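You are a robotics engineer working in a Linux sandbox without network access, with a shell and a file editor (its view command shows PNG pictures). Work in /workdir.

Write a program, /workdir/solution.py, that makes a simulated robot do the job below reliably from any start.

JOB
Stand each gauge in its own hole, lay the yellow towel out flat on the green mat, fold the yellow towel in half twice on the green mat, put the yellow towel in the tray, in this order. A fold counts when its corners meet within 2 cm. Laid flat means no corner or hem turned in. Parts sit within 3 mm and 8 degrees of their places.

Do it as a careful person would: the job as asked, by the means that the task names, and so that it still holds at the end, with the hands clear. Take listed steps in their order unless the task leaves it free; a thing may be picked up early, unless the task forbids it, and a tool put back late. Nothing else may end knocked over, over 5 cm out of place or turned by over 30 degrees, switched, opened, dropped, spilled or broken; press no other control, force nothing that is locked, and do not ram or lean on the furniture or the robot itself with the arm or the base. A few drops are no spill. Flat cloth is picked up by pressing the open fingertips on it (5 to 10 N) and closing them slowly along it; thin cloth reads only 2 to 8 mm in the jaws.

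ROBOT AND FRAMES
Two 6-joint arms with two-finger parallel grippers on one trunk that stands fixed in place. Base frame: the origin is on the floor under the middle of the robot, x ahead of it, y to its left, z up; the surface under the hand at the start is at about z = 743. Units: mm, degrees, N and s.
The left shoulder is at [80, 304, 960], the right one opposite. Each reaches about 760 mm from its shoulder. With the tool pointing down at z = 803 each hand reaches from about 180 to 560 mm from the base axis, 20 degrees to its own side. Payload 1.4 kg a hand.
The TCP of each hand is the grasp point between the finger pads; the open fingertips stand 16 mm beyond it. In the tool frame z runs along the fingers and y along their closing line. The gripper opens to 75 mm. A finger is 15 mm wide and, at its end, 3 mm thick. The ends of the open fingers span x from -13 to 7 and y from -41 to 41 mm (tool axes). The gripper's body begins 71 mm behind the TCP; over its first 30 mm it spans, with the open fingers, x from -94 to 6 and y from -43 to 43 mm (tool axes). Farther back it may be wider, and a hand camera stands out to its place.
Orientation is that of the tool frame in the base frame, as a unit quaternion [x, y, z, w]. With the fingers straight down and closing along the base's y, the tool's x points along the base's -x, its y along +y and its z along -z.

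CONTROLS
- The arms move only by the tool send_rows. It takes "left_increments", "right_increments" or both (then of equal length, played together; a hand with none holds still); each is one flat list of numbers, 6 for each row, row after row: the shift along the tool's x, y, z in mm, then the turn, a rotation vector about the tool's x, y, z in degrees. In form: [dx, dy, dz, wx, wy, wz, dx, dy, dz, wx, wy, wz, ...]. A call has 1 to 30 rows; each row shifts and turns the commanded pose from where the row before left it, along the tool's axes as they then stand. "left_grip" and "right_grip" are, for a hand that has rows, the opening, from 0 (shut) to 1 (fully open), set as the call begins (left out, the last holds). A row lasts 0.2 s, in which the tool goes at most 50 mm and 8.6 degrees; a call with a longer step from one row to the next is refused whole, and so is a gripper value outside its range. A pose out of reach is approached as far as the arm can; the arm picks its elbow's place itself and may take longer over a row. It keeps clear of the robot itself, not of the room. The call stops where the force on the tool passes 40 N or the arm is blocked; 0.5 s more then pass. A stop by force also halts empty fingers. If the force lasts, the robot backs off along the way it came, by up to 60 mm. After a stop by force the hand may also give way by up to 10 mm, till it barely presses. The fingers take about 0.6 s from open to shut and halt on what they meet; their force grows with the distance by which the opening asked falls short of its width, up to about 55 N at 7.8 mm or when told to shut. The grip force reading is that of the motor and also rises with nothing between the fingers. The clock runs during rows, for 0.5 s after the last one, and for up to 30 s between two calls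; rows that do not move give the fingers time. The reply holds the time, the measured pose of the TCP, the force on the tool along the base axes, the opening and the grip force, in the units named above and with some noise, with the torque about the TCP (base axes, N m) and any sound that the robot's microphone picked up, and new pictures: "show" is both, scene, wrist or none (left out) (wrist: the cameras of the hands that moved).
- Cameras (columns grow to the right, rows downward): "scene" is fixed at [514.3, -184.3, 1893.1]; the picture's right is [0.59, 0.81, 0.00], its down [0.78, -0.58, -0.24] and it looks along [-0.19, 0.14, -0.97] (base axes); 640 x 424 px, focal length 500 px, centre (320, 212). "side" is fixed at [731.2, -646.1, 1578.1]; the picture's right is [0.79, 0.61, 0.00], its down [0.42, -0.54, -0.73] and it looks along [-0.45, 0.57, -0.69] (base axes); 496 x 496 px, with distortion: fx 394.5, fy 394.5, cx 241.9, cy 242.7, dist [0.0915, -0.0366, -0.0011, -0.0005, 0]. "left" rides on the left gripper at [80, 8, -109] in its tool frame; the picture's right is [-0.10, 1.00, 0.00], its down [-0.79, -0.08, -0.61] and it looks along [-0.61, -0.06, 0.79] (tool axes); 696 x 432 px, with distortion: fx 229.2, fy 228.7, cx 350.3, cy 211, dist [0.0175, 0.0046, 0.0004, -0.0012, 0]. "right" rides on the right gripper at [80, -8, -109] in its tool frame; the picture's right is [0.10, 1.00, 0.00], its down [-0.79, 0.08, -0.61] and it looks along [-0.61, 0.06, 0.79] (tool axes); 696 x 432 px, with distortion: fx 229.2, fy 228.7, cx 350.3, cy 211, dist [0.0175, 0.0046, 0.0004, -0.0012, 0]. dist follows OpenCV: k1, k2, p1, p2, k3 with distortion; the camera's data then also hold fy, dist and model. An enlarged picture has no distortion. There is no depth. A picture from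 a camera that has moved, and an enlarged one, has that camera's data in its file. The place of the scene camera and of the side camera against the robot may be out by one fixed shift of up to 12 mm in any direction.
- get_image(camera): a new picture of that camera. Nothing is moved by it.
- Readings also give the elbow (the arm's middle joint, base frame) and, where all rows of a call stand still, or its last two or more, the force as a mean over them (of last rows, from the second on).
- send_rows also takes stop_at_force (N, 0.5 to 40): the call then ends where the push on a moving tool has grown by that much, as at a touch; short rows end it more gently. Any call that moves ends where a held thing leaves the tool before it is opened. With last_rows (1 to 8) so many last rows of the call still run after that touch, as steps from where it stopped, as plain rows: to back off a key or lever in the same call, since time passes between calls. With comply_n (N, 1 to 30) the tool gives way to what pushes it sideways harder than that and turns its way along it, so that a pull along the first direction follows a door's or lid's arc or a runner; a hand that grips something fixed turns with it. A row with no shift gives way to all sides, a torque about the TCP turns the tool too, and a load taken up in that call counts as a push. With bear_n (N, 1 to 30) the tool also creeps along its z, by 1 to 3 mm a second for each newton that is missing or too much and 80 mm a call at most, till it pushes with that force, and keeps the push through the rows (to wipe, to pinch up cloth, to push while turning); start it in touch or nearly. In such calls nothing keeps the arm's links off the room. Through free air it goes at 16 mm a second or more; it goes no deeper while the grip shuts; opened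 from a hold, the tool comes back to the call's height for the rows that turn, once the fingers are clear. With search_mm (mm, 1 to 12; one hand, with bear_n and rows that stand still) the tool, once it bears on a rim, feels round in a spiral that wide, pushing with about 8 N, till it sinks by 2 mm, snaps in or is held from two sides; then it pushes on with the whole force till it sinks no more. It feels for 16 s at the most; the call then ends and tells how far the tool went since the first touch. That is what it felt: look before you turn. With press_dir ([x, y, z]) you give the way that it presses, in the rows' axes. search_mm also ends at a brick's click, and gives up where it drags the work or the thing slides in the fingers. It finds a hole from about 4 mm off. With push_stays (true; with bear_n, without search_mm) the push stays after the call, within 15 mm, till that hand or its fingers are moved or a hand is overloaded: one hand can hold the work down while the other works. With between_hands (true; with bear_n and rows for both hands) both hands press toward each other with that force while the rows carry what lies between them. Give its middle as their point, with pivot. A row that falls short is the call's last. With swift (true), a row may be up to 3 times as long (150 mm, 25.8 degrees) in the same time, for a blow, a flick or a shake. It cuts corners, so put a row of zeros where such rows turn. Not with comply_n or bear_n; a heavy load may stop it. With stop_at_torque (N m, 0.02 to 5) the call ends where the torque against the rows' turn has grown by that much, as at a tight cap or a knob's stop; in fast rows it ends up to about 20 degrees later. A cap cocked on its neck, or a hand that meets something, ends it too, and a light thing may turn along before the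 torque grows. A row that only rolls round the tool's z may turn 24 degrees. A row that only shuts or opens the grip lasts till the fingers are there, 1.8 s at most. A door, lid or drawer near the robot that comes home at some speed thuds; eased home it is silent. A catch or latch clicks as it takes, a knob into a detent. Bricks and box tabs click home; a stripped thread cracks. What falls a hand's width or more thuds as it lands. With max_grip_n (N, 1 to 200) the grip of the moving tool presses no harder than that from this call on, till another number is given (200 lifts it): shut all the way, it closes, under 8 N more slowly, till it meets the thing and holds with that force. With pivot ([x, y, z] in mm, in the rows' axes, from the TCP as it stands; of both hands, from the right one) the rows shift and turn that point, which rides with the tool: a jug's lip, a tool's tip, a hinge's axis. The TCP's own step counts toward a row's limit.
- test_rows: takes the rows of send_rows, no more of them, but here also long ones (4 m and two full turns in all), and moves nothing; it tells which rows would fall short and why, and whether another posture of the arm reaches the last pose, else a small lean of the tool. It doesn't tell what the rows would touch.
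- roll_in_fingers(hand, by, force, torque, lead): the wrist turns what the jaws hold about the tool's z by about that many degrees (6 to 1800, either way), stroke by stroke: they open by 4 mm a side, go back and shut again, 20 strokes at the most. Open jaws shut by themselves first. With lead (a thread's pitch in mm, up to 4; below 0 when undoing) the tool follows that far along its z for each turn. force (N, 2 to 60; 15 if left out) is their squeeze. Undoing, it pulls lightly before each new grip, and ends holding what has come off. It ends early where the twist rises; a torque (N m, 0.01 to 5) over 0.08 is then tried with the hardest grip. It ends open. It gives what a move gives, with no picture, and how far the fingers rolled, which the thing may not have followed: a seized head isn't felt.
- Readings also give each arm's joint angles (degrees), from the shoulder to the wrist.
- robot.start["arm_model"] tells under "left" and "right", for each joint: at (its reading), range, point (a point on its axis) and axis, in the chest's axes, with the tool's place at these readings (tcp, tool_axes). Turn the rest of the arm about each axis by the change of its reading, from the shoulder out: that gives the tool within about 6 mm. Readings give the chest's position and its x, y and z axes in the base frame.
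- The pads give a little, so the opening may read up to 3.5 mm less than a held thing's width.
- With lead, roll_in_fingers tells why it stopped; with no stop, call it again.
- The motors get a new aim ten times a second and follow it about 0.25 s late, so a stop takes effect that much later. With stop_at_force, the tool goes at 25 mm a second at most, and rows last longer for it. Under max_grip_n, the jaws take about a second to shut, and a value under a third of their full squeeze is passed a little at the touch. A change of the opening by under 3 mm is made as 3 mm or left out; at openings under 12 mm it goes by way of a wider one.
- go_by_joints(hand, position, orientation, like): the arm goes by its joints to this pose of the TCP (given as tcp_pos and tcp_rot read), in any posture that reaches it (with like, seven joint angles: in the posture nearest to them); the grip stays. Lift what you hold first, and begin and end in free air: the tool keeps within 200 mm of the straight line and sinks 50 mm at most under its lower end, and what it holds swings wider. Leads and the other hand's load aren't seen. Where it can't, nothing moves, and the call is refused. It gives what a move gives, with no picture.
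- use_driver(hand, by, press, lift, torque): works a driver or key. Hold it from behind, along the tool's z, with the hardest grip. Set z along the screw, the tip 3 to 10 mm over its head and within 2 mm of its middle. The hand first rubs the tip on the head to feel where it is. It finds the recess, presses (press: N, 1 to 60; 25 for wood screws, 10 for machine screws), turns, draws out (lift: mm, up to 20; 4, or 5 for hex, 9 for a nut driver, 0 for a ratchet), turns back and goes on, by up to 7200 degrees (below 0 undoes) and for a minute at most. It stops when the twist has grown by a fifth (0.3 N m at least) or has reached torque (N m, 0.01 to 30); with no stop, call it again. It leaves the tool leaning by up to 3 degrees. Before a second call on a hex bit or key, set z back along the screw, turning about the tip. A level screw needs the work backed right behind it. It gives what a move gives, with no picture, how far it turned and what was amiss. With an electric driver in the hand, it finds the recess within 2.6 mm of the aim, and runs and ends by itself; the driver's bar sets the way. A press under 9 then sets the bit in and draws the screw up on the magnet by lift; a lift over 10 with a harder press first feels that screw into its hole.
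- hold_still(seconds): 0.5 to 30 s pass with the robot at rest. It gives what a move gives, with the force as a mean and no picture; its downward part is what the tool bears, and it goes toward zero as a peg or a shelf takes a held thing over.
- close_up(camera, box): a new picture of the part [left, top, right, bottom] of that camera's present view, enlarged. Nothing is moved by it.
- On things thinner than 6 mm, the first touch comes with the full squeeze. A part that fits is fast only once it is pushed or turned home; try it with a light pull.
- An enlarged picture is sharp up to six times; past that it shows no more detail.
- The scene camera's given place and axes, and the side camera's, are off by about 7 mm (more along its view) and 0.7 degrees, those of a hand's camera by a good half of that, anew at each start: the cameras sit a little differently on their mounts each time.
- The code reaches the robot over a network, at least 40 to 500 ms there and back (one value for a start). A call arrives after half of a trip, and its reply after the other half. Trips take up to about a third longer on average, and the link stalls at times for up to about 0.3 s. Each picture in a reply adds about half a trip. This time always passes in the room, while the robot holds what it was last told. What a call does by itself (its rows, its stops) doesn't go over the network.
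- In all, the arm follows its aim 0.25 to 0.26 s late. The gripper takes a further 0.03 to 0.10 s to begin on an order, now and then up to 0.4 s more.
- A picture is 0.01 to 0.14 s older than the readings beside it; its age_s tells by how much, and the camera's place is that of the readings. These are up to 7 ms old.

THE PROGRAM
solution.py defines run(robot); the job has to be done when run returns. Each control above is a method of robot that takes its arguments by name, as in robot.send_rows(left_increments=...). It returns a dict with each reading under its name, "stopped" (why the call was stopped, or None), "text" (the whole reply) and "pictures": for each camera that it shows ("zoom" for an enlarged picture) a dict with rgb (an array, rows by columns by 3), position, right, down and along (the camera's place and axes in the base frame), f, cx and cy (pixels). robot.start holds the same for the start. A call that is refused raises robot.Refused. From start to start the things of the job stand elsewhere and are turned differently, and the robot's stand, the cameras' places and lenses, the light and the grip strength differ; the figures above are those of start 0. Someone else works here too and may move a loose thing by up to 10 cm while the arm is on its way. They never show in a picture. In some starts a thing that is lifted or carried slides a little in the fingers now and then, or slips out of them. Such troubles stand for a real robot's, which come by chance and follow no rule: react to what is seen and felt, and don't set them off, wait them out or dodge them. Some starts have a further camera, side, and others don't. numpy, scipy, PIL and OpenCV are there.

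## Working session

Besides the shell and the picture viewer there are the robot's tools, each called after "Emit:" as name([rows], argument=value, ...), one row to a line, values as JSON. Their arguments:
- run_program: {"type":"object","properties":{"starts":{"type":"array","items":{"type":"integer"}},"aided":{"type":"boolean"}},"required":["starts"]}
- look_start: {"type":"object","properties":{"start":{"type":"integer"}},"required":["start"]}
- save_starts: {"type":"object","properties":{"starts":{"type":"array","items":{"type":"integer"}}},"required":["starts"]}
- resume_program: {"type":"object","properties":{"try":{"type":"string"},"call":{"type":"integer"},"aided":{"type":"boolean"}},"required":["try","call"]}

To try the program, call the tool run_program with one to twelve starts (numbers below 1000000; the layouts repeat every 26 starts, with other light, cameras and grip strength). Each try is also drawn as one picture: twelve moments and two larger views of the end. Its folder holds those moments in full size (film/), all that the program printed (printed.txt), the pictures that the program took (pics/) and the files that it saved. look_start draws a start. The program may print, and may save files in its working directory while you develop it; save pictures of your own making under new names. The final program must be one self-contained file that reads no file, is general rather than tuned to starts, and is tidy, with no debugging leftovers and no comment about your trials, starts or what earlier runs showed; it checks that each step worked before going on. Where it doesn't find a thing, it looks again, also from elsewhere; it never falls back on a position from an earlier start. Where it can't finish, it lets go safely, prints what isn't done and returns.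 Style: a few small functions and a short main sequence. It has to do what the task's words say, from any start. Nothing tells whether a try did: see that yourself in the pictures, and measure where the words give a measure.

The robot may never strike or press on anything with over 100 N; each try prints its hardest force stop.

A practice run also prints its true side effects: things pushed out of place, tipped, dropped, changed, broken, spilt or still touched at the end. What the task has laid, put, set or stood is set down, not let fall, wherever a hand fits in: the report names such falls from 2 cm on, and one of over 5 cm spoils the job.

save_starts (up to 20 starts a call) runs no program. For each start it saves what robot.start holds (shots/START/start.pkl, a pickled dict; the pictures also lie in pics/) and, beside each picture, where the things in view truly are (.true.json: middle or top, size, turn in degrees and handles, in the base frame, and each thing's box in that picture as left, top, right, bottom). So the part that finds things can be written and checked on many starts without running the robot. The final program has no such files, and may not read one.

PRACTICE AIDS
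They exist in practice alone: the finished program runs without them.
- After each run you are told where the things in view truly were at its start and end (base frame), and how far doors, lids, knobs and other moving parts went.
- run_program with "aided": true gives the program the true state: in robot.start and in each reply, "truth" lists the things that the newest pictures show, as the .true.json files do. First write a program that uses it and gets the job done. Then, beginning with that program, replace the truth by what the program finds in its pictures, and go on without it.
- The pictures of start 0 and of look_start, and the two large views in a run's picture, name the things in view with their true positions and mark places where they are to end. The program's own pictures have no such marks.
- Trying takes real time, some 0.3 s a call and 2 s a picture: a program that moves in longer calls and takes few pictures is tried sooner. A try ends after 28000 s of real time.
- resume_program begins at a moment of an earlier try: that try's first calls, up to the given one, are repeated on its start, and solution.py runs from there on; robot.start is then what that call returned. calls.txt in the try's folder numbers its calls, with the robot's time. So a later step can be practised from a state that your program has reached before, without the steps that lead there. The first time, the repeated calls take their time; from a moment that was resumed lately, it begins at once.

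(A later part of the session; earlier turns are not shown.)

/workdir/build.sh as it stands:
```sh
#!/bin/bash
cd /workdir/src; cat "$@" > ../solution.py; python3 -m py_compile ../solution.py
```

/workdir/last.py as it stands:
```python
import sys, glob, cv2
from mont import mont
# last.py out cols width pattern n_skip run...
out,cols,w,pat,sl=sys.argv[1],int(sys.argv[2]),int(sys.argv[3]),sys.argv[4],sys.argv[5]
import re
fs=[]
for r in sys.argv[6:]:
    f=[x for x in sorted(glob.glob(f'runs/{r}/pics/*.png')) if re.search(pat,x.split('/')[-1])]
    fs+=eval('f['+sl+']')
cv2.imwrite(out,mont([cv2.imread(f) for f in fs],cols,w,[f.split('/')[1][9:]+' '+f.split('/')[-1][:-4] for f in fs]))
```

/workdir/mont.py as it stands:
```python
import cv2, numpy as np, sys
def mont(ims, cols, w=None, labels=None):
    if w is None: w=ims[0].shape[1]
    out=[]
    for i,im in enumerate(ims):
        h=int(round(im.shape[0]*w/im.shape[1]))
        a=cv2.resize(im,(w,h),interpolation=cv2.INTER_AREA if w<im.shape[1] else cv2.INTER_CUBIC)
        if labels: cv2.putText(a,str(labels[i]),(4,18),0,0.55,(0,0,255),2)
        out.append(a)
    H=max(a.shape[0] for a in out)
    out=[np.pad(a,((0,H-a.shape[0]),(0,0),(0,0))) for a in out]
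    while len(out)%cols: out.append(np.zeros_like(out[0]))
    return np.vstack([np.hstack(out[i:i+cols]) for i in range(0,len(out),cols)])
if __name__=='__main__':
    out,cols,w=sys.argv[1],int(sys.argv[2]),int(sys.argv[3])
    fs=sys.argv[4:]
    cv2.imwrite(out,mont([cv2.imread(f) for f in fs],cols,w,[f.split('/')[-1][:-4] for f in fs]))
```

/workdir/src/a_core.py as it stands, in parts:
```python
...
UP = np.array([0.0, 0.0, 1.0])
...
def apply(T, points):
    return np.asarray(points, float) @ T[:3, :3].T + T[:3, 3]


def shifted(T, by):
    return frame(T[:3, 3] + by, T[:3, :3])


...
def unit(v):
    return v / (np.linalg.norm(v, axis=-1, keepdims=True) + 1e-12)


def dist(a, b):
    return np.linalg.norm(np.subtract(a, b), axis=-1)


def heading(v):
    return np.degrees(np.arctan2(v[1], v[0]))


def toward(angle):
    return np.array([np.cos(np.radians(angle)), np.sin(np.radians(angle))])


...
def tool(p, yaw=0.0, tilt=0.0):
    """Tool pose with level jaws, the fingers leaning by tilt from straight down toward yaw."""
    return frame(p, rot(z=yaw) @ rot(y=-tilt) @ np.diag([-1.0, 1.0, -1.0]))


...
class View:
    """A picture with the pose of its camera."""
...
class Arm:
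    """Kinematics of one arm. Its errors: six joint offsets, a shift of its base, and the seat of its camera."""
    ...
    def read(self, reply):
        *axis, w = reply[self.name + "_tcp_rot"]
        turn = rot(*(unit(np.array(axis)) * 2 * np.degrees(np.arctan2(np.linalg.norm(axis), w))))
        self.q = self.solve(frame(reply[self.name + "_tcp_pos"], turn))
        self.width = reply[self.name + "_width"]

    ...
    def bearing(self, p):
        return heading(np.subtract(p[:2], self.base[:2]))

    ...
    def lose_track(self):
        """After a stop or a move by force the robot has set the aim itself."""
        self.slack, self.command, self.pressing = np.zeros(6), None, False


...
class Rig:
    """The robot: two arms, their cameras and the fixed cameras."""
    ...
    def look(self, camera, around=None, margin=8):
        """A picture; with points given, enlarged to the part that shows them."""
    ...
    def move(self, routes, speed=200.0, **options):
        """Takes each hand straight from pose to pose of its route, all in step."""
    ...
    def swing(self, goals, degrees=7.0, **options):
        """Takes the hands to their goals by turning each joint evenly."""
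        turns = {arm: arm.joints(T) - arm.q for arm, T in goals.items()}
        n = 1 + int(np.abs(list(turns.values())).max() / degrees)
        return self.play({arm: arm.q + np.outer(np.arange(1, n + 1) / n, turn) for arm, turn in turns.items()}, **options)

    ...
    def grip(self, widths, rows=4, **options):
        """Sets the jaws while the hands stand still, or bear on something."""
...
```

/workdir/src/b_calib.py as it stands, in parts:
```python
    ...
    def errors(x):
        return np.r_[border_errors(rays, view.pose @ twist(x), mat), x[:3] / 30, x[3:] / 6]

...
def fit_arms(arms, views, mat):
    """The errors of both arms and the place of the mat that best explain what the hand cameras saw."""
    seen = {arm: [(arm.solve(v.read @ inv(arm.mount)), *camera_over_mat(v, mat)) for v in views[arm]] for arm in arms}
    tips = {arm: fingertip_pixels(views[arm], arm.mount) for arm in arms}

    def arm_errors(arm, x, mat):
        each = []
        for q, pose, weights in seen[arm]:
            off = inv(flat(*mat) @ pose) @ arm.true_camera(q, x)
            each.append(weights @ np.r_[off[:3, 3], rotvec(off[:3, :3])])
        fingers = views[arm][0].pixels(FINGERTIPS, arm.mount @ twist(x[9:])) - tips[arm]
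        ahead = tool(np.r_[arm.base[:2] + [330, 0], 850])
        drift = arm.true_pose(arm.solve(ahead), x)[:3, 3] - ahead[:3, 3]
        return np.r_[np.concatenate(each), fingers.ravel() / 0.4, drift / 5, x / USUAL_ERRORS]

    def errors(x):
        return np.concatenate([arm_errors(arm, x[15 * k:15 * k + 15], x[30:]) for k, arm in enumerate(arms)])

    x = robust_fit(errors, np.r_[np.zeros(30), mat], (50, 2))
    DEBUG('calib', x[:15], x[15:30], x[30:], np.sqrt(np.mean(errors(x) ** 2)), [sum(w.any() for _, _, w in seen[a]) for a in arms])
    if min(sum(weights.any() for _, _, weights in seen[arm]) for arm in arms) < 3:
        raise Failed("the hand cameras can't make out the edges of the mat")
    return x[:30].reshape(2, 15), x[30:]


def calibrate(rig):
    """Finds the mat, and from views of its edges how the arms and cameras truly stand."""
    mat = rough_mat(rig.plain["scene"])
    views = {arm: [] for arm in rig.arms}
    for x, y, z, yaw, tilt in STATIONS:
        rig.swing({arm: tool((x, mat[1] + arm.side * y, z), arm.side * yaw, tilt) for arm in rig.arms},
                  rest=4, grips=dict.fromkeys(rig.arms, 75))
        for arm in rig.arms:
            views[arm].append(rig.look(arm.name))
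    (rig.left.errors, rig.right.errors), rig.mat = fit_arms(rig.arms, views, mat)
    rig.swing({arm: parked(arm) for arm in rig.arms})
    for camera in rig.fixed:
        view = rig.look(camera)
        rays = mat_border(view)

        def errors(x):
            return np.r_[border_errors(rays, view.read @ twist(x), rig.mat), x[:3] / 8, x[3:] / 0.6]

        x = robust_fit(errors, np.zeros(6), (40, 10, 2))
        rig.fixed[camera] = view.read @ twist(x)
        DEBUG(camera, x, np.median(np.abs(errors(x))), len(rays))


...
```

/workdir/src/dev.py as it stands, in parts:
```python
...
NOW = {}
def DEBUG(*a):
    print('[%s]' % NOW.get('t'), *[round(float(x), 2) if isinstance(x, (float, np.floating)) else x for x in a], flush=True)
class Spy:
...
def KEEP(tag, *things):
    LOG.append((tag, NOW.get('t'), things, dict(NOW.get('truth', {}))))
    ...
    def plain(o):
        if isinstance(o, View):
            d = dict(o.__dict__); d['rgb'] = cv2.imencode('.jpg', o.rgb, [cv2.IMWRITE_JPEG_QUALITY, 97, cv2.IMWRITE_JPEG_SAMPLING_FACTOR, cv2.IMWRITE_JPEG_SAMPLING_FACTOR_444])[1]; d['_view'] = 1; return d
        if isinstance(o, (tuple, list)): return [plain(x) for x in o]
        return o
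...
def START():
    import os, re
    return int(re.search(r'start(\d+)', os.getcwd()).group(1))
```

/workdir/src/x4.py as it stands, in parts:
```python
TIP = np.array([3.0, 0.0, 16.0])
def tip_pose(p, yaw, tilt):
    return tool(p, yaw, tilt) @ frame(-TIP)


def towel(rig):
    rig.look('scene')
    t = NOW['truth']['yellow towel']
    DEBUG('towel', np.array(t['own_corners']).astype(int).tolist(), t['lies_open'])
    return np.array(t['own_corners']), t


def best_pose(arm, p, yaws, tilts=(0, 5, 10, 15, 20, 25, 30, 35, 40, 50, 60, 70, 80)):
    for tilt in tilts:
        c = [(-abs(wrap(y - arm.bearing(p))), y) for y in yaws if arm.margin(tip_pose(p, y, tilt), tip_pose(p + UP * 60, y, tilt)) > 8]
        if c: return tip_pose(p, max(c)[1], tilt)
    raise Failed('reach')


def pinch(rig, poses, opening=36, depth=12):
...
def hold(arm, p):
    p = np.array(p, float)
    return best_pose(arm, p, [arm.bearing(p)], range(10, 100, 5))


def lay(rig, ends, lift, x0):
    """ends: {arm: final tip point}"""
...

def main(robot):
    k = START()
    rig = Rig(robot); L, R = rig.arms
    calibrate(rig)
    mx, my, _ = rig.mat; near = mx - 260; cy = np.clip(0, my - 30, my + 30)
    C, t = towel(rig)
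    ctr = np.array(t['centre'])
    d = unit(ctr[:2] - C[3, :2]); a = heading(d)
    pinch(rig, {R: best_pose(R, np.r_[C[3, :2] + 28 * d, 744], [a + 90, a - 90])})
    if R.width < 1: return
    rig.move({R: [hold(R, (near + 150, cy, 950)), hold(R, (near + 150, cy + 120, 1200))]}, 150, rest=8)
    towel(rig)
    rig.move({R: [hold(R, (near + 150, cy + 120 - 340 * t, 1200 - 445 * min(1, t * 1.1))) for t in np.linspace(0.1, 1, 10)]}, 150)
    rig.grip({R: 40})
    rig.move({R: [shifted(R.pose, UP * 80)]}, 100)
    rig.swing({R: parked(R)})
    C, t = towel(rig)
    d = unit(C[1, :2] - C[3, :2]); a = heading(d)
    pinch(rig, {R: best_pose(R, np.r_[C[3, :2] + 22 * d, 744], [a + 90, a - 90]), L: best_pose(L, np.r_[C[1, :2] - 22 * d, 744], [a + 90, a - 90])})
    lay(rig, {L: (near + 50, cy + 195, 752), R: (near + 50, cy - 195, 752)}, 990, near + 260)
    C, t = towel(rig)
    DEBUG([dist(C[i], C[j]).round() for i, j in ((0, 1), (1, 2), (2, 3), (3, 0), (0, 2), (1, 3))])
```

View /workdir/v/a.png

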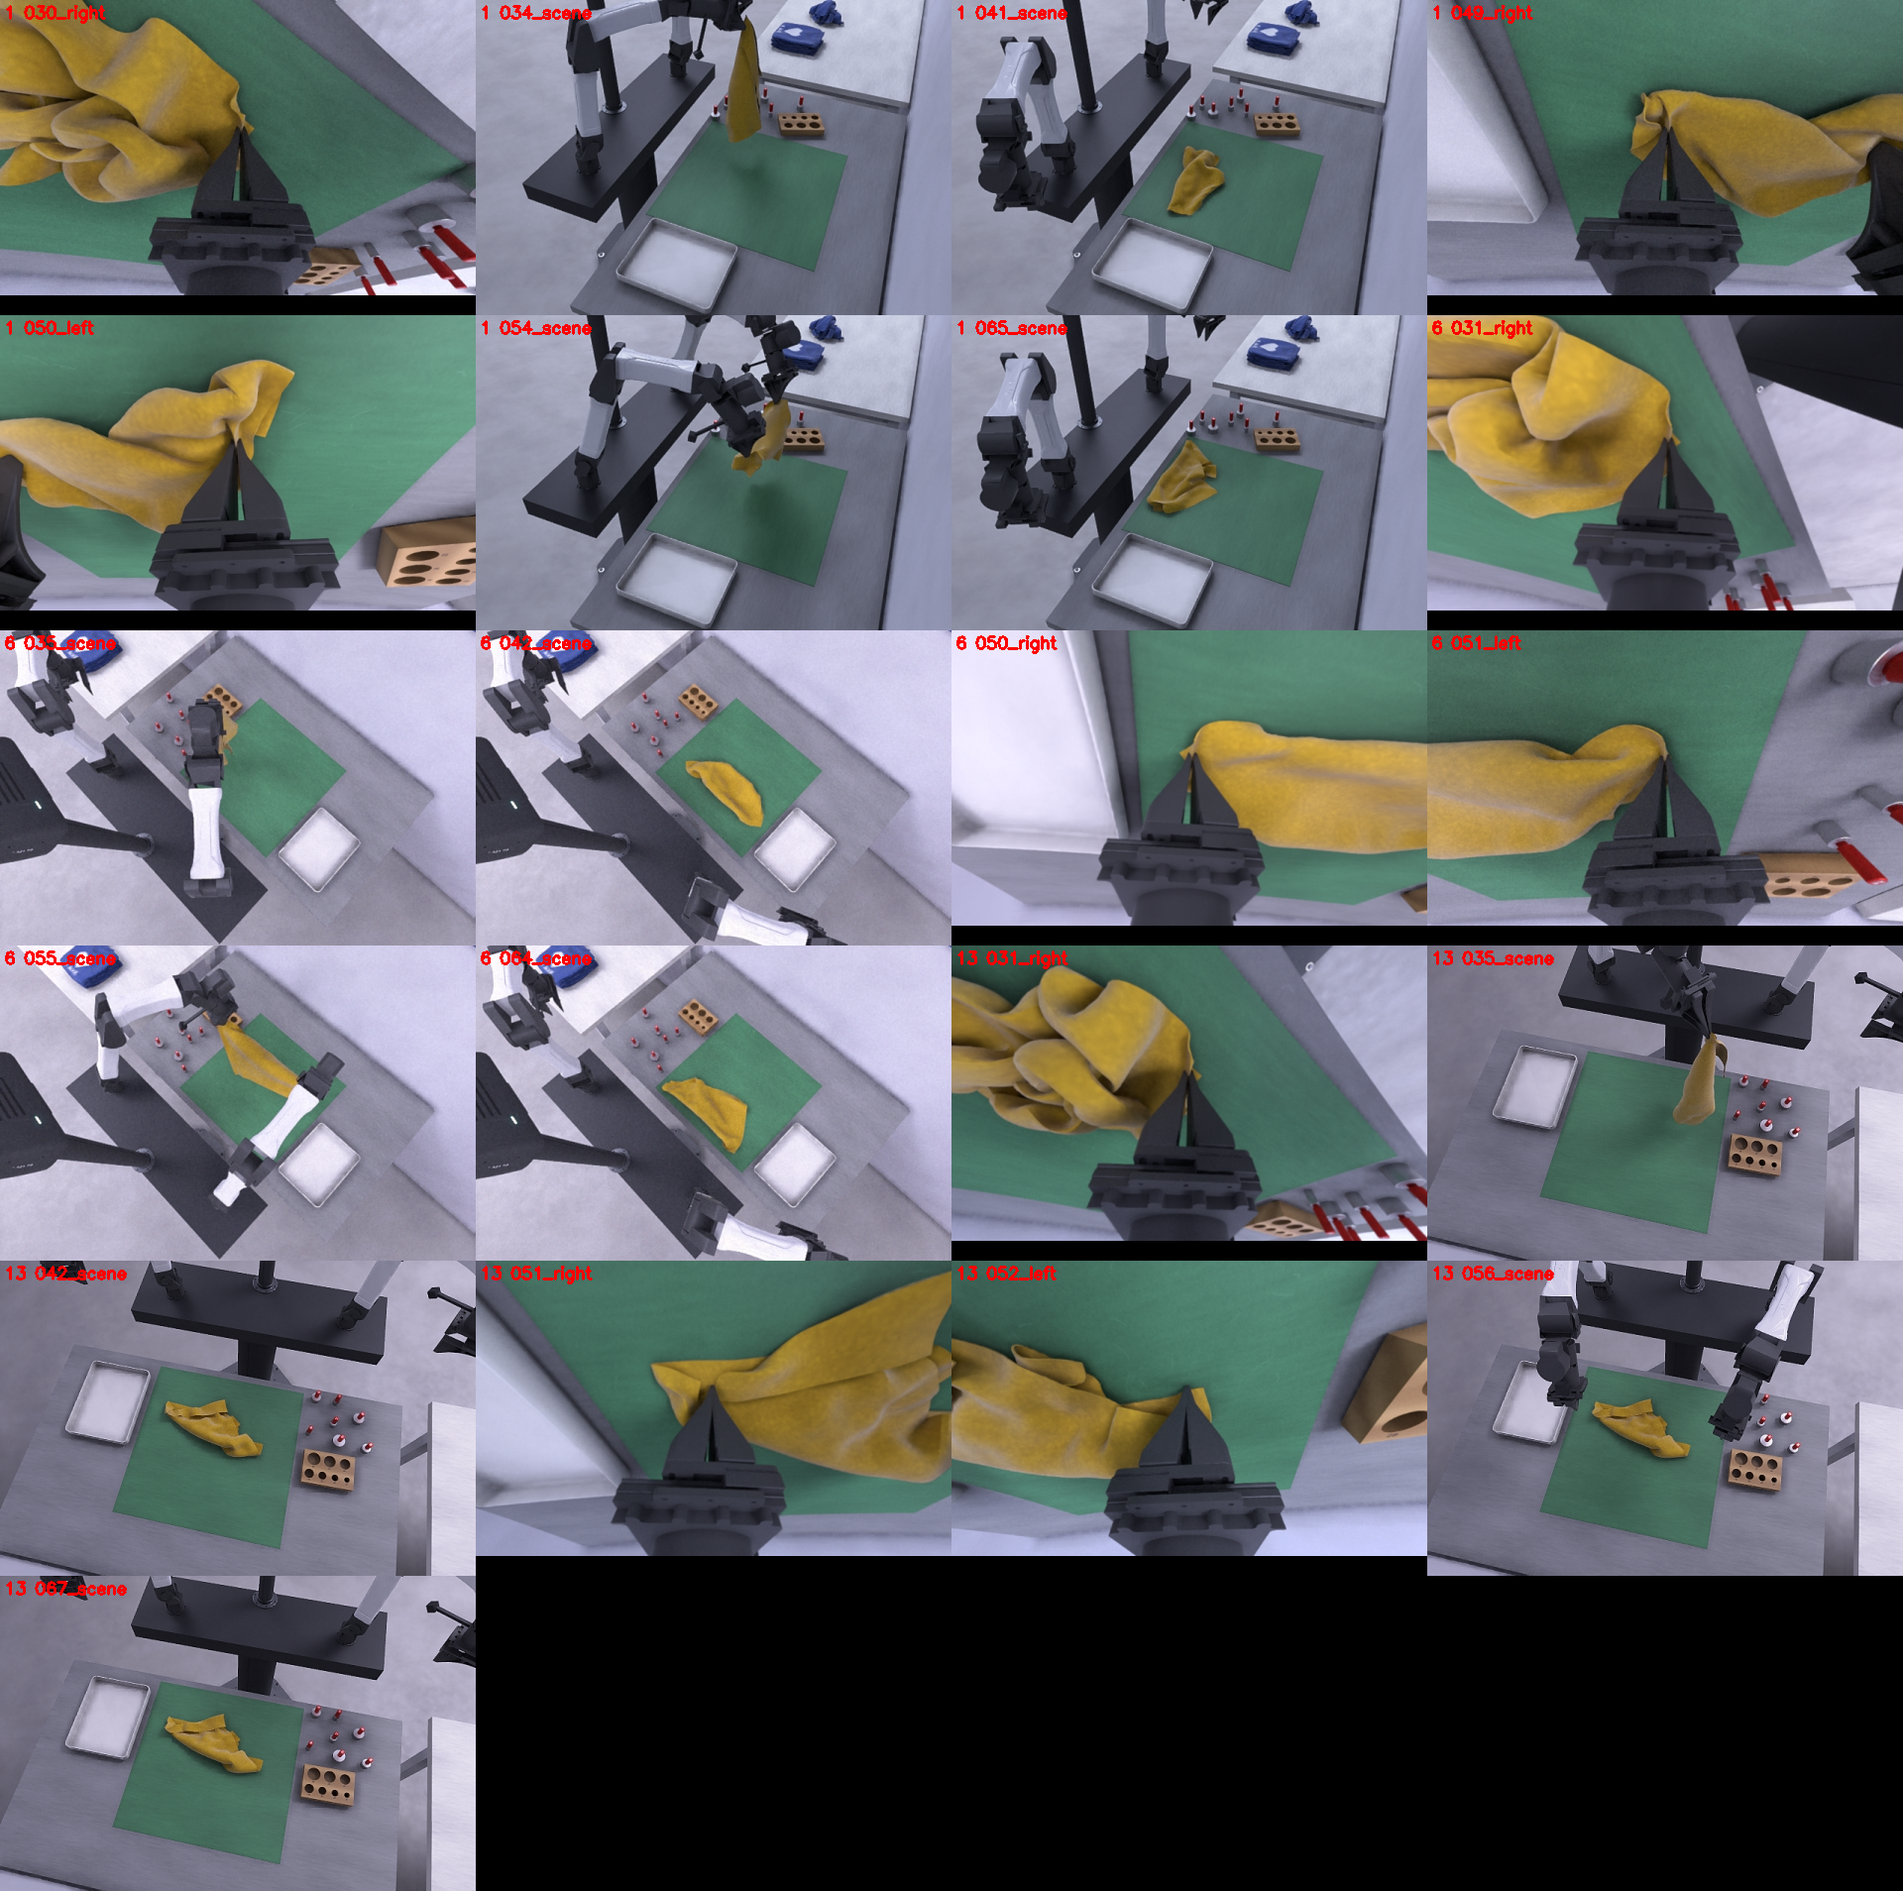

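```bash
cd /workdir && mkdir -p state && cat >> src/dev.py <<'EOF'
def RIG(robot):
    """a calibrated rig, from the saved state when resuming"""
    import os
    f = '/workdir/state/%d.pkl' % START()
    if robot.start['time'] > 0.5 and os.path.exists(f):
        rig = pickle.load(open(f, 'rb'))
        R = Rig.__new__(Rig); R.robot = robot
        def view(d): v = View.__new__(View); v.__dict__.update(d); return v
        def arm(d): a = Arm.__new__(Arm); a.__dict__.update(d); a.lose_track(); a.read(robot.start); return a
        R.__dict__.update(rig['rest']); R.plain = {k: view(d) for k, d in rig['plain'].items()}
        R.left, R.right = R.arms = [arm(d) for d in rig['arms']]
        return R
    if robot.start['time'] > 0.5:
        now = robot.start; robot.start = pickle.load(open('/workdir/shots/%d/start.pkl' % START(), 'rb'))
        R = Rig(robot); [a.read(now) for a in R.arms]
    else: R = Rig(robot)
    calibrate(R); SAVE(R)
    return R
def SAVE(R):
    rest = {k: v for k, v in R.__dict__.items() if k not in ('robot', 'left', 'right', 'arms', 'plain')}
    pickle.dump(dict(rest=rest, plain={k: v.__dict__ for k, v in R.plain.items()}, arms=[a.__dict__ for a in R.arms]), open('/workdir/state/%d.pkl' % START(), 'wb'))
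EOF
python3 - <<'EOF'
s=open('/workdir/src/x4.py').read()
s=s[:s.index('def main')]
open('/workdir/src/x4.py','w').write(s)
s=open('/workdir/src/b_calib.py').read()
s=s.replace("DEBUG('calib', x[:15], x[15:30], x[30:], np.sqrt(np.mean(errors(x) ** 2)), [sum(w.any() for _, _, w in seen[a]) for a in arms])","DEBUG('calib', x[30:], np.sqrt(np.mean(errors(x) ** 2)), *[sum(w.any() for _, _, w in seen[a]) for a in arms])")
s=s.replace("        DEBUG(camera, x, np.median(np.abs(errors(x))), len(rays))\n","        if np.median(np.abs(errors(x))) > 0.5: DEBUG(camera, x, np.median(np.abs(errors(x))), len(rays))\n")
open('/workdir/src/b_calib.py','w').write(s)
EOF
cat > src/x5.py <<'EOF'
def main(robot):
    rig = RIG(robot); L, R = rig.arms
    mx, my, _ = rig.mat; near = mx - 260; cy = np.clip(0, my - 30, my + 30)
    C, t = towel(rig)
    KEEP('ears', rig.look('scene', np.array([[near, my - 260, 743], [near + 300, my + 260, 743], [near, my + 260, 743], [near + 300, my - 260, 743]])))
    d = unit(C[1, :2] - C[3, :2]); a = heading(d)
    e = unit(np.array(t['centre'])[:2] - C[2, :2] + 60 * unit(C[3, :2] - C[2, :2])); b = heading(e)
    pinch(rig, {R: best_pose(R, np.r_[C[2, :2] + 24 * e, 744], [b + 90, b - 90]), L: best_pose(L, np.r_[C[1, :2] - 22 * d, 744], [a + 90, a - 90])})
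    for half in (160, 170, 180, 190):
        rig.move({a: [hold(a, (near + 260, cy + a.side * half, 1020))] for a in rig.arms}, 150, rest=5)
        DEBUG(half, dist(apply(L.pose, TIP), apply(R.pose, TIP)), [NOW['reply'][a.name + '_wrist_force'] for a in rig.arms], L.width, R.width)
        C, t = towel(rig)
    lay(rig, {L: (near + 50, cy + 180, 752), R: (near + 50, cy - 180, 752)}, 1020, near + 330)
    C, t = towel(rig)
    DEBUG([int(dist(C[i], C[j])) for i, j in ((0, 1), (1, 2), (2, 3), (3, 0), (0, 2), (1, 3))])
EOF
./build.sh a_core.py b_calib.py dev.py x4.py x5.py
```

```text
(no output)
```

Emit:
resume_program(try="runs/010_start6", call=50, aided=true)

```text
start 6: the program ran to its end; ended at 196 s after 47 calls; force stops 0; side effects: none; picture: runs/011_start6/film.png
truly, at the start (base frame, mm): oak block middle [615.0, 263.0, 755.0], turned -90.0 degrees; sixteen millimetre gauge middle [431.0, 281.0, 771.0], turned 95.0 degrees; twenty millimetre gauge middle [317.0, 196.0, 771.0], turned -107.0 degrees; twenty-four millimetre gauge middle [493.0, 272.0, 771.0], turned -29.0 degrees; twenty-eight millimetre gauge middle [437.0, 342.0, 771.0], turned 105.0 degrees; thirty-two millimetre gauge middle [457.0, 448.0, 771.0], turned -61.0 degrees; thirty-six millimetre gauge middle [323.0, 372.0, 771.0], turned 26.0 degrees; forty millimetre gauge middle [342.0, 262.0, 771.0], turned -32.0 degrees; yellow towel middle [394.0, -228.0, 760.0], its own corners [[396.0, -276.0, 744.0], [481.0, -288.0, 772.0], [519.0, -178.0, 744.0], [282.0, -127.0, 744.0]], 32% lying open; green mat top [505.0, -100.0, 743.0], turned -90.0 degrees; tray top [420.0, -485.0, 744.0], turned -90.0 degrees
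truly, at the end (base frame, mm): oak block middle [615.0, 263.0, 755.0], turned -90.0 degrees; sixteen millimetre gauge middle [431.0, 281.0, 771.0], turned 95.0 degrees; twenty millimetre gauge middle [317.0, 196.0, 771.0], turned -107.0 degrees; twenty-four millimetre gauge middle [493.0, 272.0, 771.0], turned -29.0 degrees; twenty-eight millimetre gauge middle [437.0, 342.0, 771.0], turned 105.0 degrees; thirty-two millimetre gauge middle [457.0, 448.0, 771.0], turned -61.0 degrees; thirty-six millimetre gauge middle [323.0, 372.0, 771.0], turned 26.0 degrees; forty millimetre gauge middle [342.0, 262.0, 771.0], turned -32.0 degrees; yellow towel middle [435.0, 74.0, 755.0], its own corners [[503.0, 176.0, 741.0], [296.0, 128.0, 748.0], [607.0, 33.0, 744.0], [375.0, -51.0, 744.0]], 43% lying open; green mat top [505.0, -100.0, 743.0], turned -90.0 degrees; tray top [420.0, -485.0, 744.0], turned -90.0 degrees; tray middle [420.0, -485.0, 755.0], turned -90.0 degrees
[15 128s] calib [ 505.2 -101.5   -0.2] 0.84 5 5
[19 134s] towel [[410, 14, 744], [295, 141, 744], [465, -181, 744], [280, -284, 744]] 0.52
[24 148s] above [array([-1.1, -0.3, 11.3]), array([ 0.5, -0.5, 13.2])] [[-0.4, -1.0, 3.5], [0.7, -0.1, 4.0]]
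[25 150s] pressed [ 1.6  0.8 -0.9] [ 0.1 -0.1 -0.1] [2.2, 0.9, 9.5]
[25 150s] pressed [-1.2  0.9 -1.9] [-0.1  0.2  0. ] [-0.6, 1.7, 13.8]
[26 158s] shut [ 8.5 -0.6 -0.7] [5.2, 1.8, 9.3] 0.0 12.0
[27 158s] shut [-0.6 -7.2 -2.3] [1.3, -0.6, 12.5] 2.2 48.6
[29 162s] STOPPED stopped in row 6 (right hand): the held thing left the tool; the commanded pose is now the measured one
[29 162s] up [(array([ 455. , -171.3,  784.1]), 0.0), (array([296.4, 109. , 781.2]), 2.2)]
[30 166s] 160 317.07 [[-5.6, 1.2, -2.5], [0.1, 0.8, -4.6]] 2.2 0.0
[31 166s] towel [[495, 106, 778], [501, 90, 1012], [571, -45, 744], [346, -100, 744]] 0.31
[32 168s] 170 342.82 [[10.7, -5.7, 4.7], [9.5, 2.4, 5.8]] 2.2 0.0
[33 168s] towel [[486, 112, 769], [497, 103, 1003], [571, -43, 744], [348, -100, 744]] 0.32
[34 171s] 180 360.09 [[10.1, -4.5, 5.9], [8.4, 0.9, 4.7]] 2.2 0.0
[35 171s] towel [[487, 120, 774], [499, 110, 1008], [576, -36, 744], [349, -98, 744]] 0.33
[36 174s] 190 379.04 [[9.7, -5.5, 5.1], [7.8, 1.9, 2.8]] 2.2 0.0
[37 174s] towel [[490, 130, 774], [500, 121, 1008], [586, -18, 744], [359, -90, 744]] 0.32
[39 177s] towel [[571, 121, 774], [571, 109, 1010], [599, -20, 744], [378, -53, 744]] 0.3
[47 196s] towel [[503, 176, 741], [296, 128, 748], [607, 33, 744], [375, -51, 744]] 0.43
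[47 196s] [212, 325, 246, 260, 176, 195]
real 169 cpu 2
```

```bash
cd /workdir && ls runs/011_start6/pics | grep png | tail -12 | tr '\n' ' '; python3 last.py v/a.png 3 640 'zoom|left|right' -3: 011_start6
```

```text
086_scene.png 087_side.png 088_scene.png 089_zoom.png 098_right.png 099_left.png 102_scene.png 104_scene.png 106_scene.png 108_scene.png 110_scene.png 119_scene.png 
```

View /workdir/v/a.png

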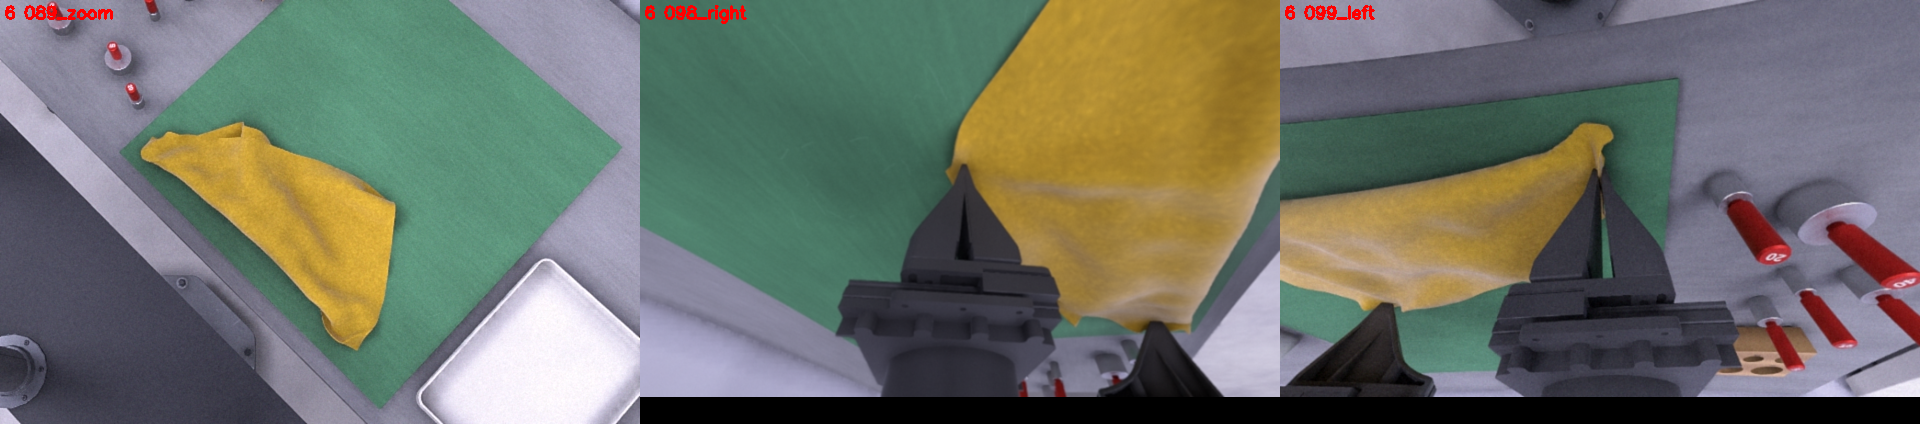

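```bash
cd /workdir && cat > src/x5.py <<'EOF'
def main(robot):
    rig = RIG(robot); L, R = rig.arms
    mx, my, _ = rig.mat; near = mx - 260; cy = np.clip(0, my - 30, my + 30)
    C, t = towel(rig)
    ctr = np.array(t['centre'])
    d = unit(ctr[:2] - C[3, :2]); a = heading(d)
    pinch(rig, {R: best_pose(R, np.r_[C[3, :2] + 15 * d, 744], [a + 90, a - 90])}, 44)
    if R.width < 1: return
    rig.move({R: [hold(R, (near + 150, cy, 950)), hold(R, (430, -30, 1270))]}, 150, rest=8)
    C, t = towel(rig)
    p = C[0] + [0, 0, 14]
    yaw = L.bearing(p); T = tip_pose(p + np.r_[toward(yaw) * 10, 0], yaw, 75)
    back = shifted(T, -130 * T[:3, 2])
    rig.swing({L: shifted(back, UP * 40)}, grips={L: 60}); rig.move({L: [back]}); rig.look('left')
    rig.move({L: [T]}, 80); rig.look('left'); C, t = towel(rig)
    rig.grip({L: 0}, 6, max_grip_n=45); DEBUG('air', L.width); rig.look('left')
    if L.width < 1: return
    rig.move({L: [hold(L, (430, 100, 1000))], R: [hold(R, (430, -100, 1200))]}, 150)
    for half in (150, 165, 175, 185):
        rig.move({a: [hold(a, (near + 260, cy + a.side * half, 1050))] for a in rig.arms}, 150, rest=3)
        DEBUG(half, dist(apply(L.pose, TIP), apply(R.pose, TIP)), [NOW['reply'][a.name + '_wrist_force'] for a in rig.arms], L.width, R.width)
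    lay(rig, {L: (near + 50, cy + 180, 752), R: (near + 50, cy - 180, 752)}, 1020, near + 330)
    C, t = towel(rig)
    DEBUG([int(dist(C[i], C[j])) for i, j in ((0, 1), (1, 2), (2, 3), (3, 0), (0, 2), (1, 3))])
EOF
sed -i "/DEBUG('above'/d" src/x4.py; ./build.sh a_core.py b_calib.py dev.py x4.py x5.py
```

```text
(no output)
```

Emit:
run_program(starts=[1,6,24], aided=true)

```text
start 1: the program ran to its end; ended at 59 s after 36 calls; force stops 0; side effects: shop towel is still touched; picture: runs/012_start1/film.png
truly, at the start (base frame, mm): oak block middle [567.0, 305.0, 755.0], turned -156.0 degrees; sixteen millimetre gauge middle [442.0, 327.0, 771.0], turned 140.0 degrees; twenty millimetre gauge middle [265.0, 307.0, 771.0], turned -77.0 degrees; twenty-four millimetre gauge middle [373.0, 345.0, 771.0], turned -66.0 degrees; twenty-eight millimetre gauge middle [537.0, 422.0, 771.0], turned 25.0 degrees; thirty-two millimetre gauge middle [388.0, 421.0, 771.0], turned -86.0 degrees; thirty-six millimetre gauge middle [250.0, 229.0, 771.0], turned 156.0 degrees; forty millimetre gauge middle [322.0, 278.0, 771.0], turned -43.0 degrees; yellow towel middle [374.0, -144.0, 764.0], its own corners [[379.0, -191.0, 744.0], [462.0, -206.0, 772.0], [487.0, -156.0, 744.0], [315.0, -13.0, 744.0]], 28% lying open; green mat top [505.0, -50.0, 743.0], turned -90.0 degrees; tray top [420.0, -435.0, 744.0], turned -90.0 degrees
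truly, at the end (base frame, mm): oak block middle [567.0, 305.0, 755.0], turned -156.0 degrees; sixteen millimetre gauge middle [442.0, 327.0, 771.0], turned 140.0 degrees; twenty millimetre gauge middle [265.0, 307.0, 771.0], turned -77.0 degrees; twenty-four millimetre gauge middle [373.0, 345.0, 771.0], turned -66.0 degrees; twenty-eight millimetre gauge middle [537.0, 422.0, 771.0], turned 25.0 degrees; thirty-two millimetre gauge middle [388.0, 421.0, 771.0], turned -86.0 degrees; thirty-six millimetre gauge middle [250.0, 229.0, 771.0], turned 156.0 degrees; forty millimetre gauge middle [322.0, 278.0, 771.0], turned -43.0 degrees; yellow towel middle [434.0, -39.0, 1067.0], its own corners [[510.0, 11.0, 921.0], [395.0, -75.0, 846.0], [423.0, 22.0, 1095.0], [425.0, -31.0, 1272.0]], 13% lying open; green mat top [505.0, -50.0, 743.0], turned -90.0 degrees; tray top [420.0, -435.0, 744.0], turned -90.0 degrees
[15 19s] calib [506.  -50.3  -0.2] 0.7 5 5
[19 24s] towel [[379, -191, 744], [462, -206, 772], [487, -156, 744], [315, -13, 744]] 0.28
[23 34s] pressed [-0.1 -1.  -0.6] [0.1 0.1 0.2] [-1.0, 0.2, 10.4]
[24 38s] shut [ 1.7 -5.5 -0.6] [-1.2, -3.2, 11.6] 2.2 59.4
[26 40s] up [(array([325.2, -31.1, 785.4]), 2.1)]
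[28 46s] towel [[491, 36, 917], [406, -76, 842], [409, 23, 1093], [426, -31, 1269]] 0.13
[34 55s] towel [[509, 12, 920], [393, -74, 845], [424, 23, 1095], [425, -31, 1271]] 0.13
[35 59s] air 0.0
real 130 cpu 2

start 6: the program ran to its end; ended at 67 s after 36 calls; force stops 0; side effects: shop towel is still touched; picture: runs/012_start6/film.png
truly, at the start (base frame, mm): oak block middle [615.0, 263.0, 755.0], turned -90.0 degrees; sixteen millimetre gauge middle [431.0, 281.0, 771.0], turned 95.0 degrees; twenty millimetre gauge middle [317.0, 196.0, 771.0], turned -107.0 degrees; twenty-four millimetre gauge middle [493.0, 272.0, 771.0], turned -29.0 degrees; twenty-eight millimetre gauge middle [437.0, 342.0, 771.0], turned 105.0 degrees; thirty-two millimetre gauge middle [457.0, 448.0, 771.0], turned -61.0 degrees; thirty-six millimetre gauge middle [323.0, 372.0, 771.0], turned 26.0 degrees; forty millimetre gauge middle [342.0, 262.0, 771.0], turned -32.0 degrees; yellow towel middle [394.0, -228.0, 760.0], its own corners [[396.0, -276.0, 744.0], [481.0, -288.0, 772.0], [519.0, -178.0, 744.0], [282.0, -127.0, 744.0]], 32% lying open; green mat top [505.0, -100.0, 743.0], turned -90.0 degrees; tray top [420.0, -485.0, 744.0], turned -90.0 degrees
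truly, at the end (base frame, mm): oak block middle [615.0, 263.0, 755.0], turned -90.0 degrees; sixteen millimetre gauge middle [431.0, 281.0, 771.0], turned 95.0 degrees; twenty millimetre gauge middle [317.0, 196.0, 771.0], turned -107.0 degrees; twenty-four millimetre gauge middle [493.0, 272.0, 771.0], turned -29.0 degrees; twenty-eight millimetre gauge middle [437.0, 342.0, 771.0], turned 105.0 degrees; thirty-two millimetre gauge middle [457.0, 448.0, 771.0], turned -61.0 degrees; thirty-six millimetre gauge middle [323.0, 372.0, 771.0], turned 26.0 degrees; forty millimetre gauge middle [342.0, 262.0, 771.0], turned -32.0 degrees; yellow towel middle [433.0, -42.0, 1065.0], its own corners [[470.0, 49.0, 917.0], [369.0, -57.0, 844.0], [475.0, -137.0, 1099.0], [427.0, -30.0, 1269.0]], 14% lying open; green mat top [505.0, -100.0, 743.0], turned -90.0 degrees; tray top [420.0, -485.0, 744.0], turned -90.0 degrees
[15 21s] calib [ 505.3 -101.8   -0.3] 0.8 5 5
[19 28s] towel [[396, -276, 744], [481, -288, 772], [519, -178, 744], [282, -127, 744]] 0.32
[23 39s] pressed [-1.4 -1.2 -2.2] [0.1 0.4 0.3] [-0.5, -0.2, 13.7]
[24 43s] shut [ 6.4 -7.7 -2.4] [-0.4, -0.8, 13.7] 2.2 55.3
[26 46s] up [(array([ 301. , -145.6,  781.1]), 2.2)]
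[28 52s] towel [[481, 57, 916], [368, -56, 840], [483, -145, 1099], [429, -30, 1264]] 0.14
[34 62s] towel [[478, 45, 916], [366, -52, 843], [466, -141, 1098], [428, -30, 1268]] 0.14
[35 67s] air 0.0
real 129 cpu 2

start 24: the program ran to its end; ended at 64 s after 36 calls; force stops 0; side effects: shop towel is still touched; picture: runs/012_start24/film.png
truly, at the start (base frame, mm): oak block middle [618.0, 367.0, 755.0], turned 105.0 degrees; sixteen millimetre gauge middle [373.0, 470.0, 771.0], turned 168.0 degrees; twenty millimetre gauge middle [250.0, 310.0, 771.0], turned -94.0 degrees; twenty-four millimetre gauge middle [446.0, 297.0, 771.0], turned -175.0 degrees; twenty-eight millimetre gauge middle [326.0, 430.0, 771.0], turned 32.0 degrees; thirty-two millimetre gauge middle [449.0, 438.0, 771.0], turned -175.0 degrees; thirty-six millimetre gauge middle [324.0, 341.0, 771.0], turned 141.0 degrees; forty millimetre gauge middle [391.0, 397.0, 771.0], turned 87.0 degrees; yellow towel middle [326.0, -134.0, 765.0], its own corners [[309.0, -179.0, 744.0], [405.0, -208.0, 744.0], [421.0, -183.0, 744.0], [280.0, -5.0, 744.0]], 26% lying open; green mat top [505.0, 0.0, 743.0], turned -90.0 degrees; tray top [420.0, -385.0, 744.0], turned -90.0 degrees; tray middle [420.0, -385.0, 755.0], turned -90.0 degrees
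truly, at the end (base frame, mm): oak block middle [618.0, 367.0, 755.0], turned 105.0 degrees; sixteen millimetre gauge middle [373.0, 470.0, 771.0], turned 168.0 degrees; twenty millimetre gauge middle [250.0, 310.0, 771.0], turned -94.0 degrees; twenty-four millimetre gauge middle [446.0, 297.0, 771.0], turned -175.0 degrees; twenty-eight millimetre gauge middle [326.0, 430.0, 771.0], turned 32.0 degrees; thirty-two millimetre gauge middle [449.0, 438.0, 771.0], turned -175.0 degrees; thirty-six millimetre gauge middle [324.0, 341.0, 771.0], turned 141.0 degrees; forty millimetre gauge middle [391.0, 397.0, 771.0], turned 87.0 degrees; yellow towel middle [435.0, -35.0, 1062.0], its own corners [[476.0, -12.0, 908.0], [439.0, -91.0, 841.0], [516.0, 38.0, 1101.0], [424.0, -31.0, 1268.0]], 13% lying open; green mat top [505.0, 0.0, 743.0], turned -90.0 degrees; tray top [420.0, -385.0, 744.0], turned -90.0 degrees; tray middle [420.0, -385.0, 755.0], turned -90.0 degrees
[15 21s] calib [506.4   0.7   0. ] 0.73 5 5
[18 26s] side [-9.9  2.2 -6.  -0.   0.2 -0.5] 0.53 227
[19 26s] towel [[309, -179, 744], [405, -208, 744], [421, -183, 744], [280, -5, 744]] 0.26
[23 37s] pressed [ 1.  -0.8 -1.6] [0.2 0.1 0. ] [-1.4, -1.2, 9.6]
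[24 41s] shut [ 1.6 -5.4 -1.2] [0.7, -0.9, 11.4] 2.0 57.2
[26 43s] up [(array([289.5, -23.4, 785.5]), 2.0)]
[28 49s] towel [[454, 4, 902], [440, -95, 837], [516, 25, 1095], [424, -29, 1264]] 0.13
[34 59s] towel [[503, -7, 912], [434, -92, 840], [524, 23, 1100], [424, -30, 1267]] 0.12
[35 63s] air 0.0
real 130 cpu 2
```

```bash
cd /workdir && python3 last.py v/a.png 3 640 'left' -3: 012_start1 012_start6 012_start24
```

```text
(no output)
```

View /workdir/v/a.png

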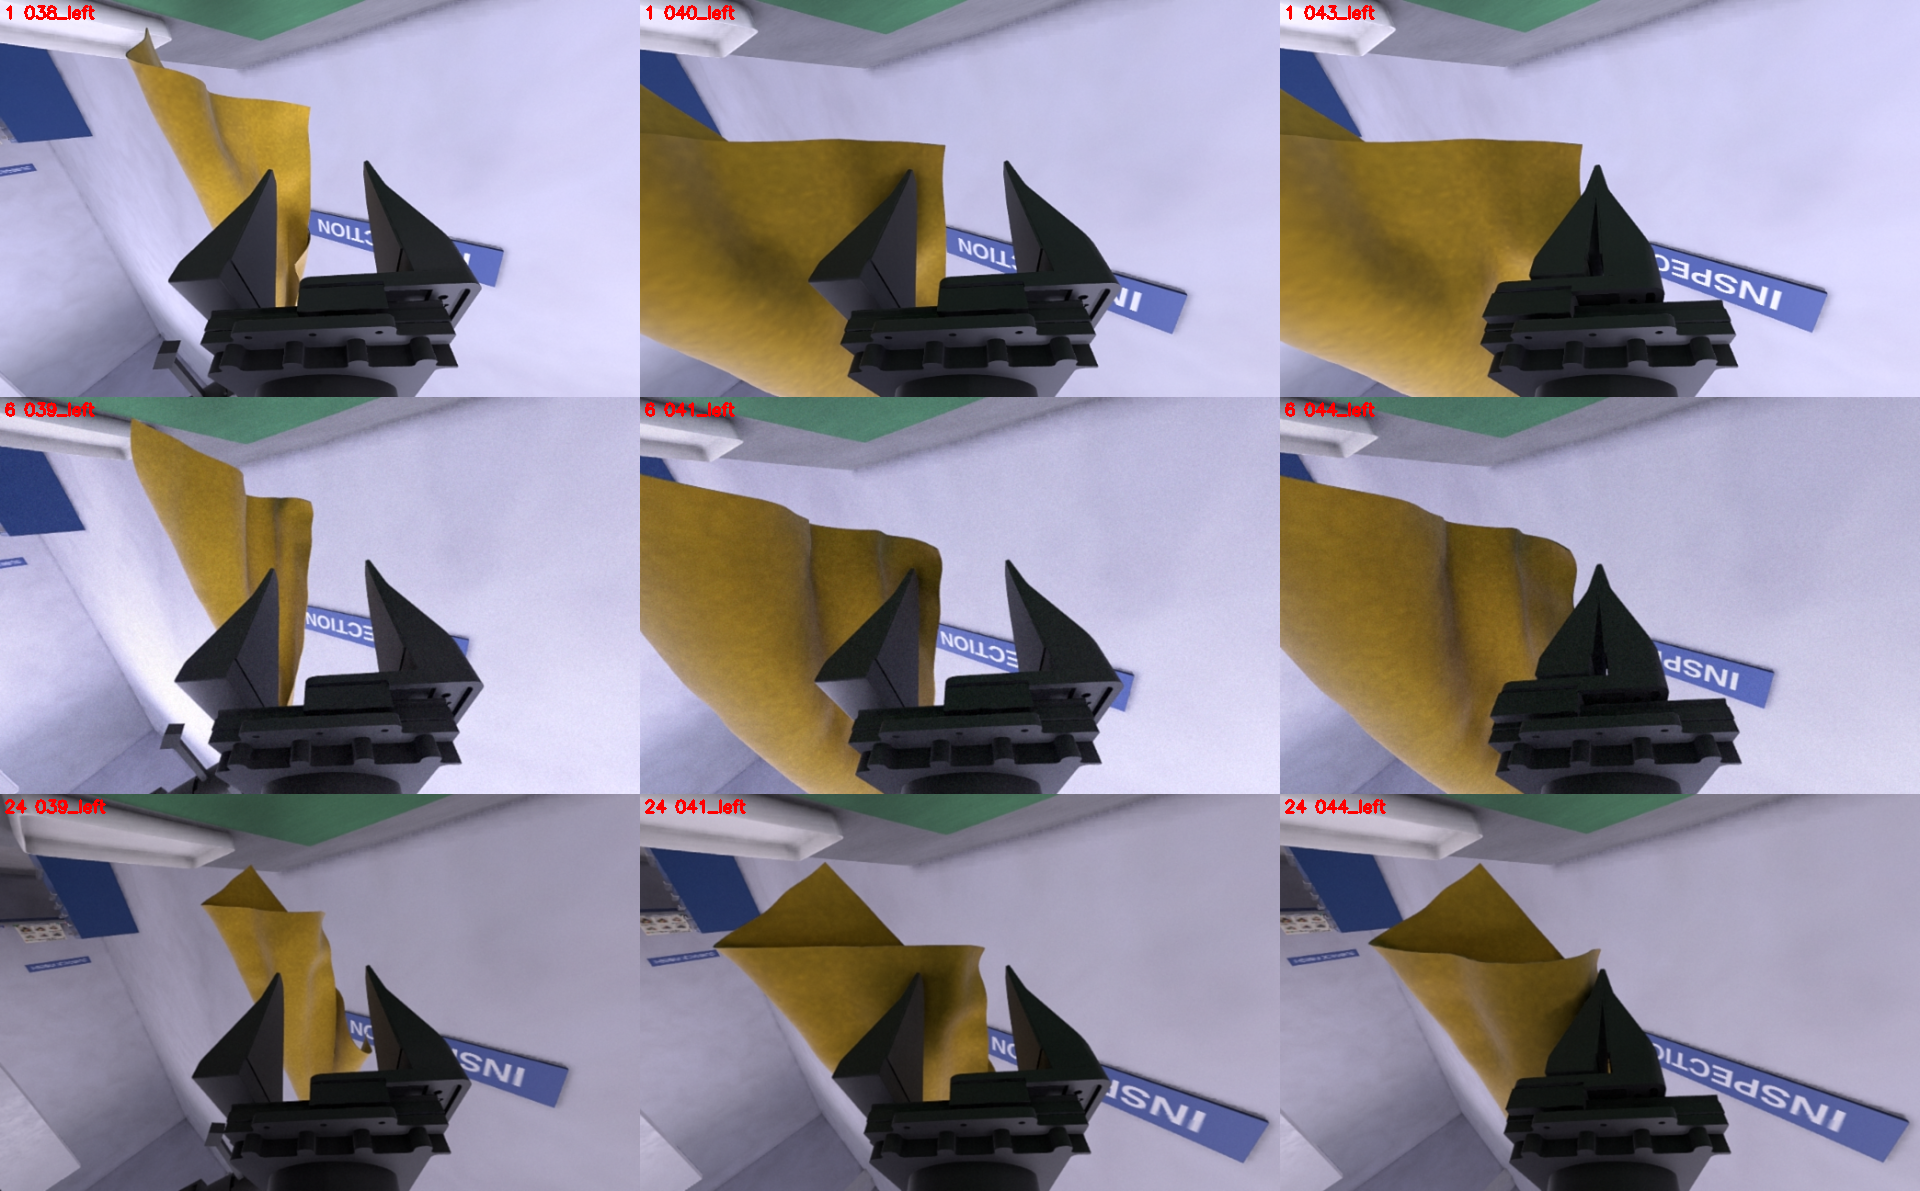

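```bash
cd /workdir && cat > src/x5.py <<'EOF'
def edge_pose(arm, corner, inward, inset=16, spread=(0, 20, -20, 40, -40)):
    best = None
    for da in spread:
        a = inward + da
        try: T = best_pose(arm, np.r_[corner[:2] + inset * toward(inward), 744], [a + 90, a - 90], (0, 5, 10, 15, 20, 25, 30, 35, 40))
        except Failed: continue
        cost = np.degrees(np.arccos(-T[2, 2])) + abs(da) * 0.4
        if best is None or cost < best[0]: best = cost, T, da
    DEBUG('pose', best[0], best[2])
    return best[1]


def main(robot):
    rig = RIG(robot); L, R = rig.arms
    mx, my, _ = rig.mat; near = mx - 260; cy = np.clip(0, my - 30, my + 30)
    C, t = towel(rig)
    ctr = np.array(t['centre'])
    pinch(rig, {R: edge_pose(R, C[3], heading(ctr - C[3]))}, 44)
    if R.width < 1: return
    rig.move({R: [hold(R, (near + 150, cy - 50, 950)), hold(R, (near + 150, my + 200, 1210))]}, 150, rest=4)
    rig.move({R: [hold(R, (near + 150 - 40 * t, my + 200 - 430 * t, 1210 - 330 * t)) for t in np.linspace(0.1, 1, 10)]}, 150, rest=4)
    C, t = towel(rig)
    rig.swing({L: tool((near + 60, my + 200, 930), -80, 0)}); rig.look('left')
    pinch(rig, {L: edge_pose(L, C[0], heading(unit(C[3] - C[0]) + unit(C[1] - C[0])))}, 44)
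    if L.width < 1: return
    for half in (140, 160, 170, 180, 190):
        rig.move({a: [hold(a, (near + 260, cy + a.side * half, 1030))] for a in rig.arms}, 150, rest=3)
        DEBUG(half, dist(apply(L.pose, TIP), apply(R.pose, TIP)), [NOW['reply'][a.name + '_wrist_force'] for a in rig.arms], L.width, R.width)
    lay(rig, {L: (near + 50, cy + 175, 752), R: (near + 50, cy - 175, 752)}, 1020, near + 330)
    C, t = towel(rig)
    DEBUG([int(dist(C[i], C[j])) for i, j in ((0, 1), (1, 2), (2, 3), (3, 0), (0, 2), (1, 3))])
EOF
./build.sh a_core.py b_calib.py dev.py x4.py x5.py
```

```text
(no output)
```

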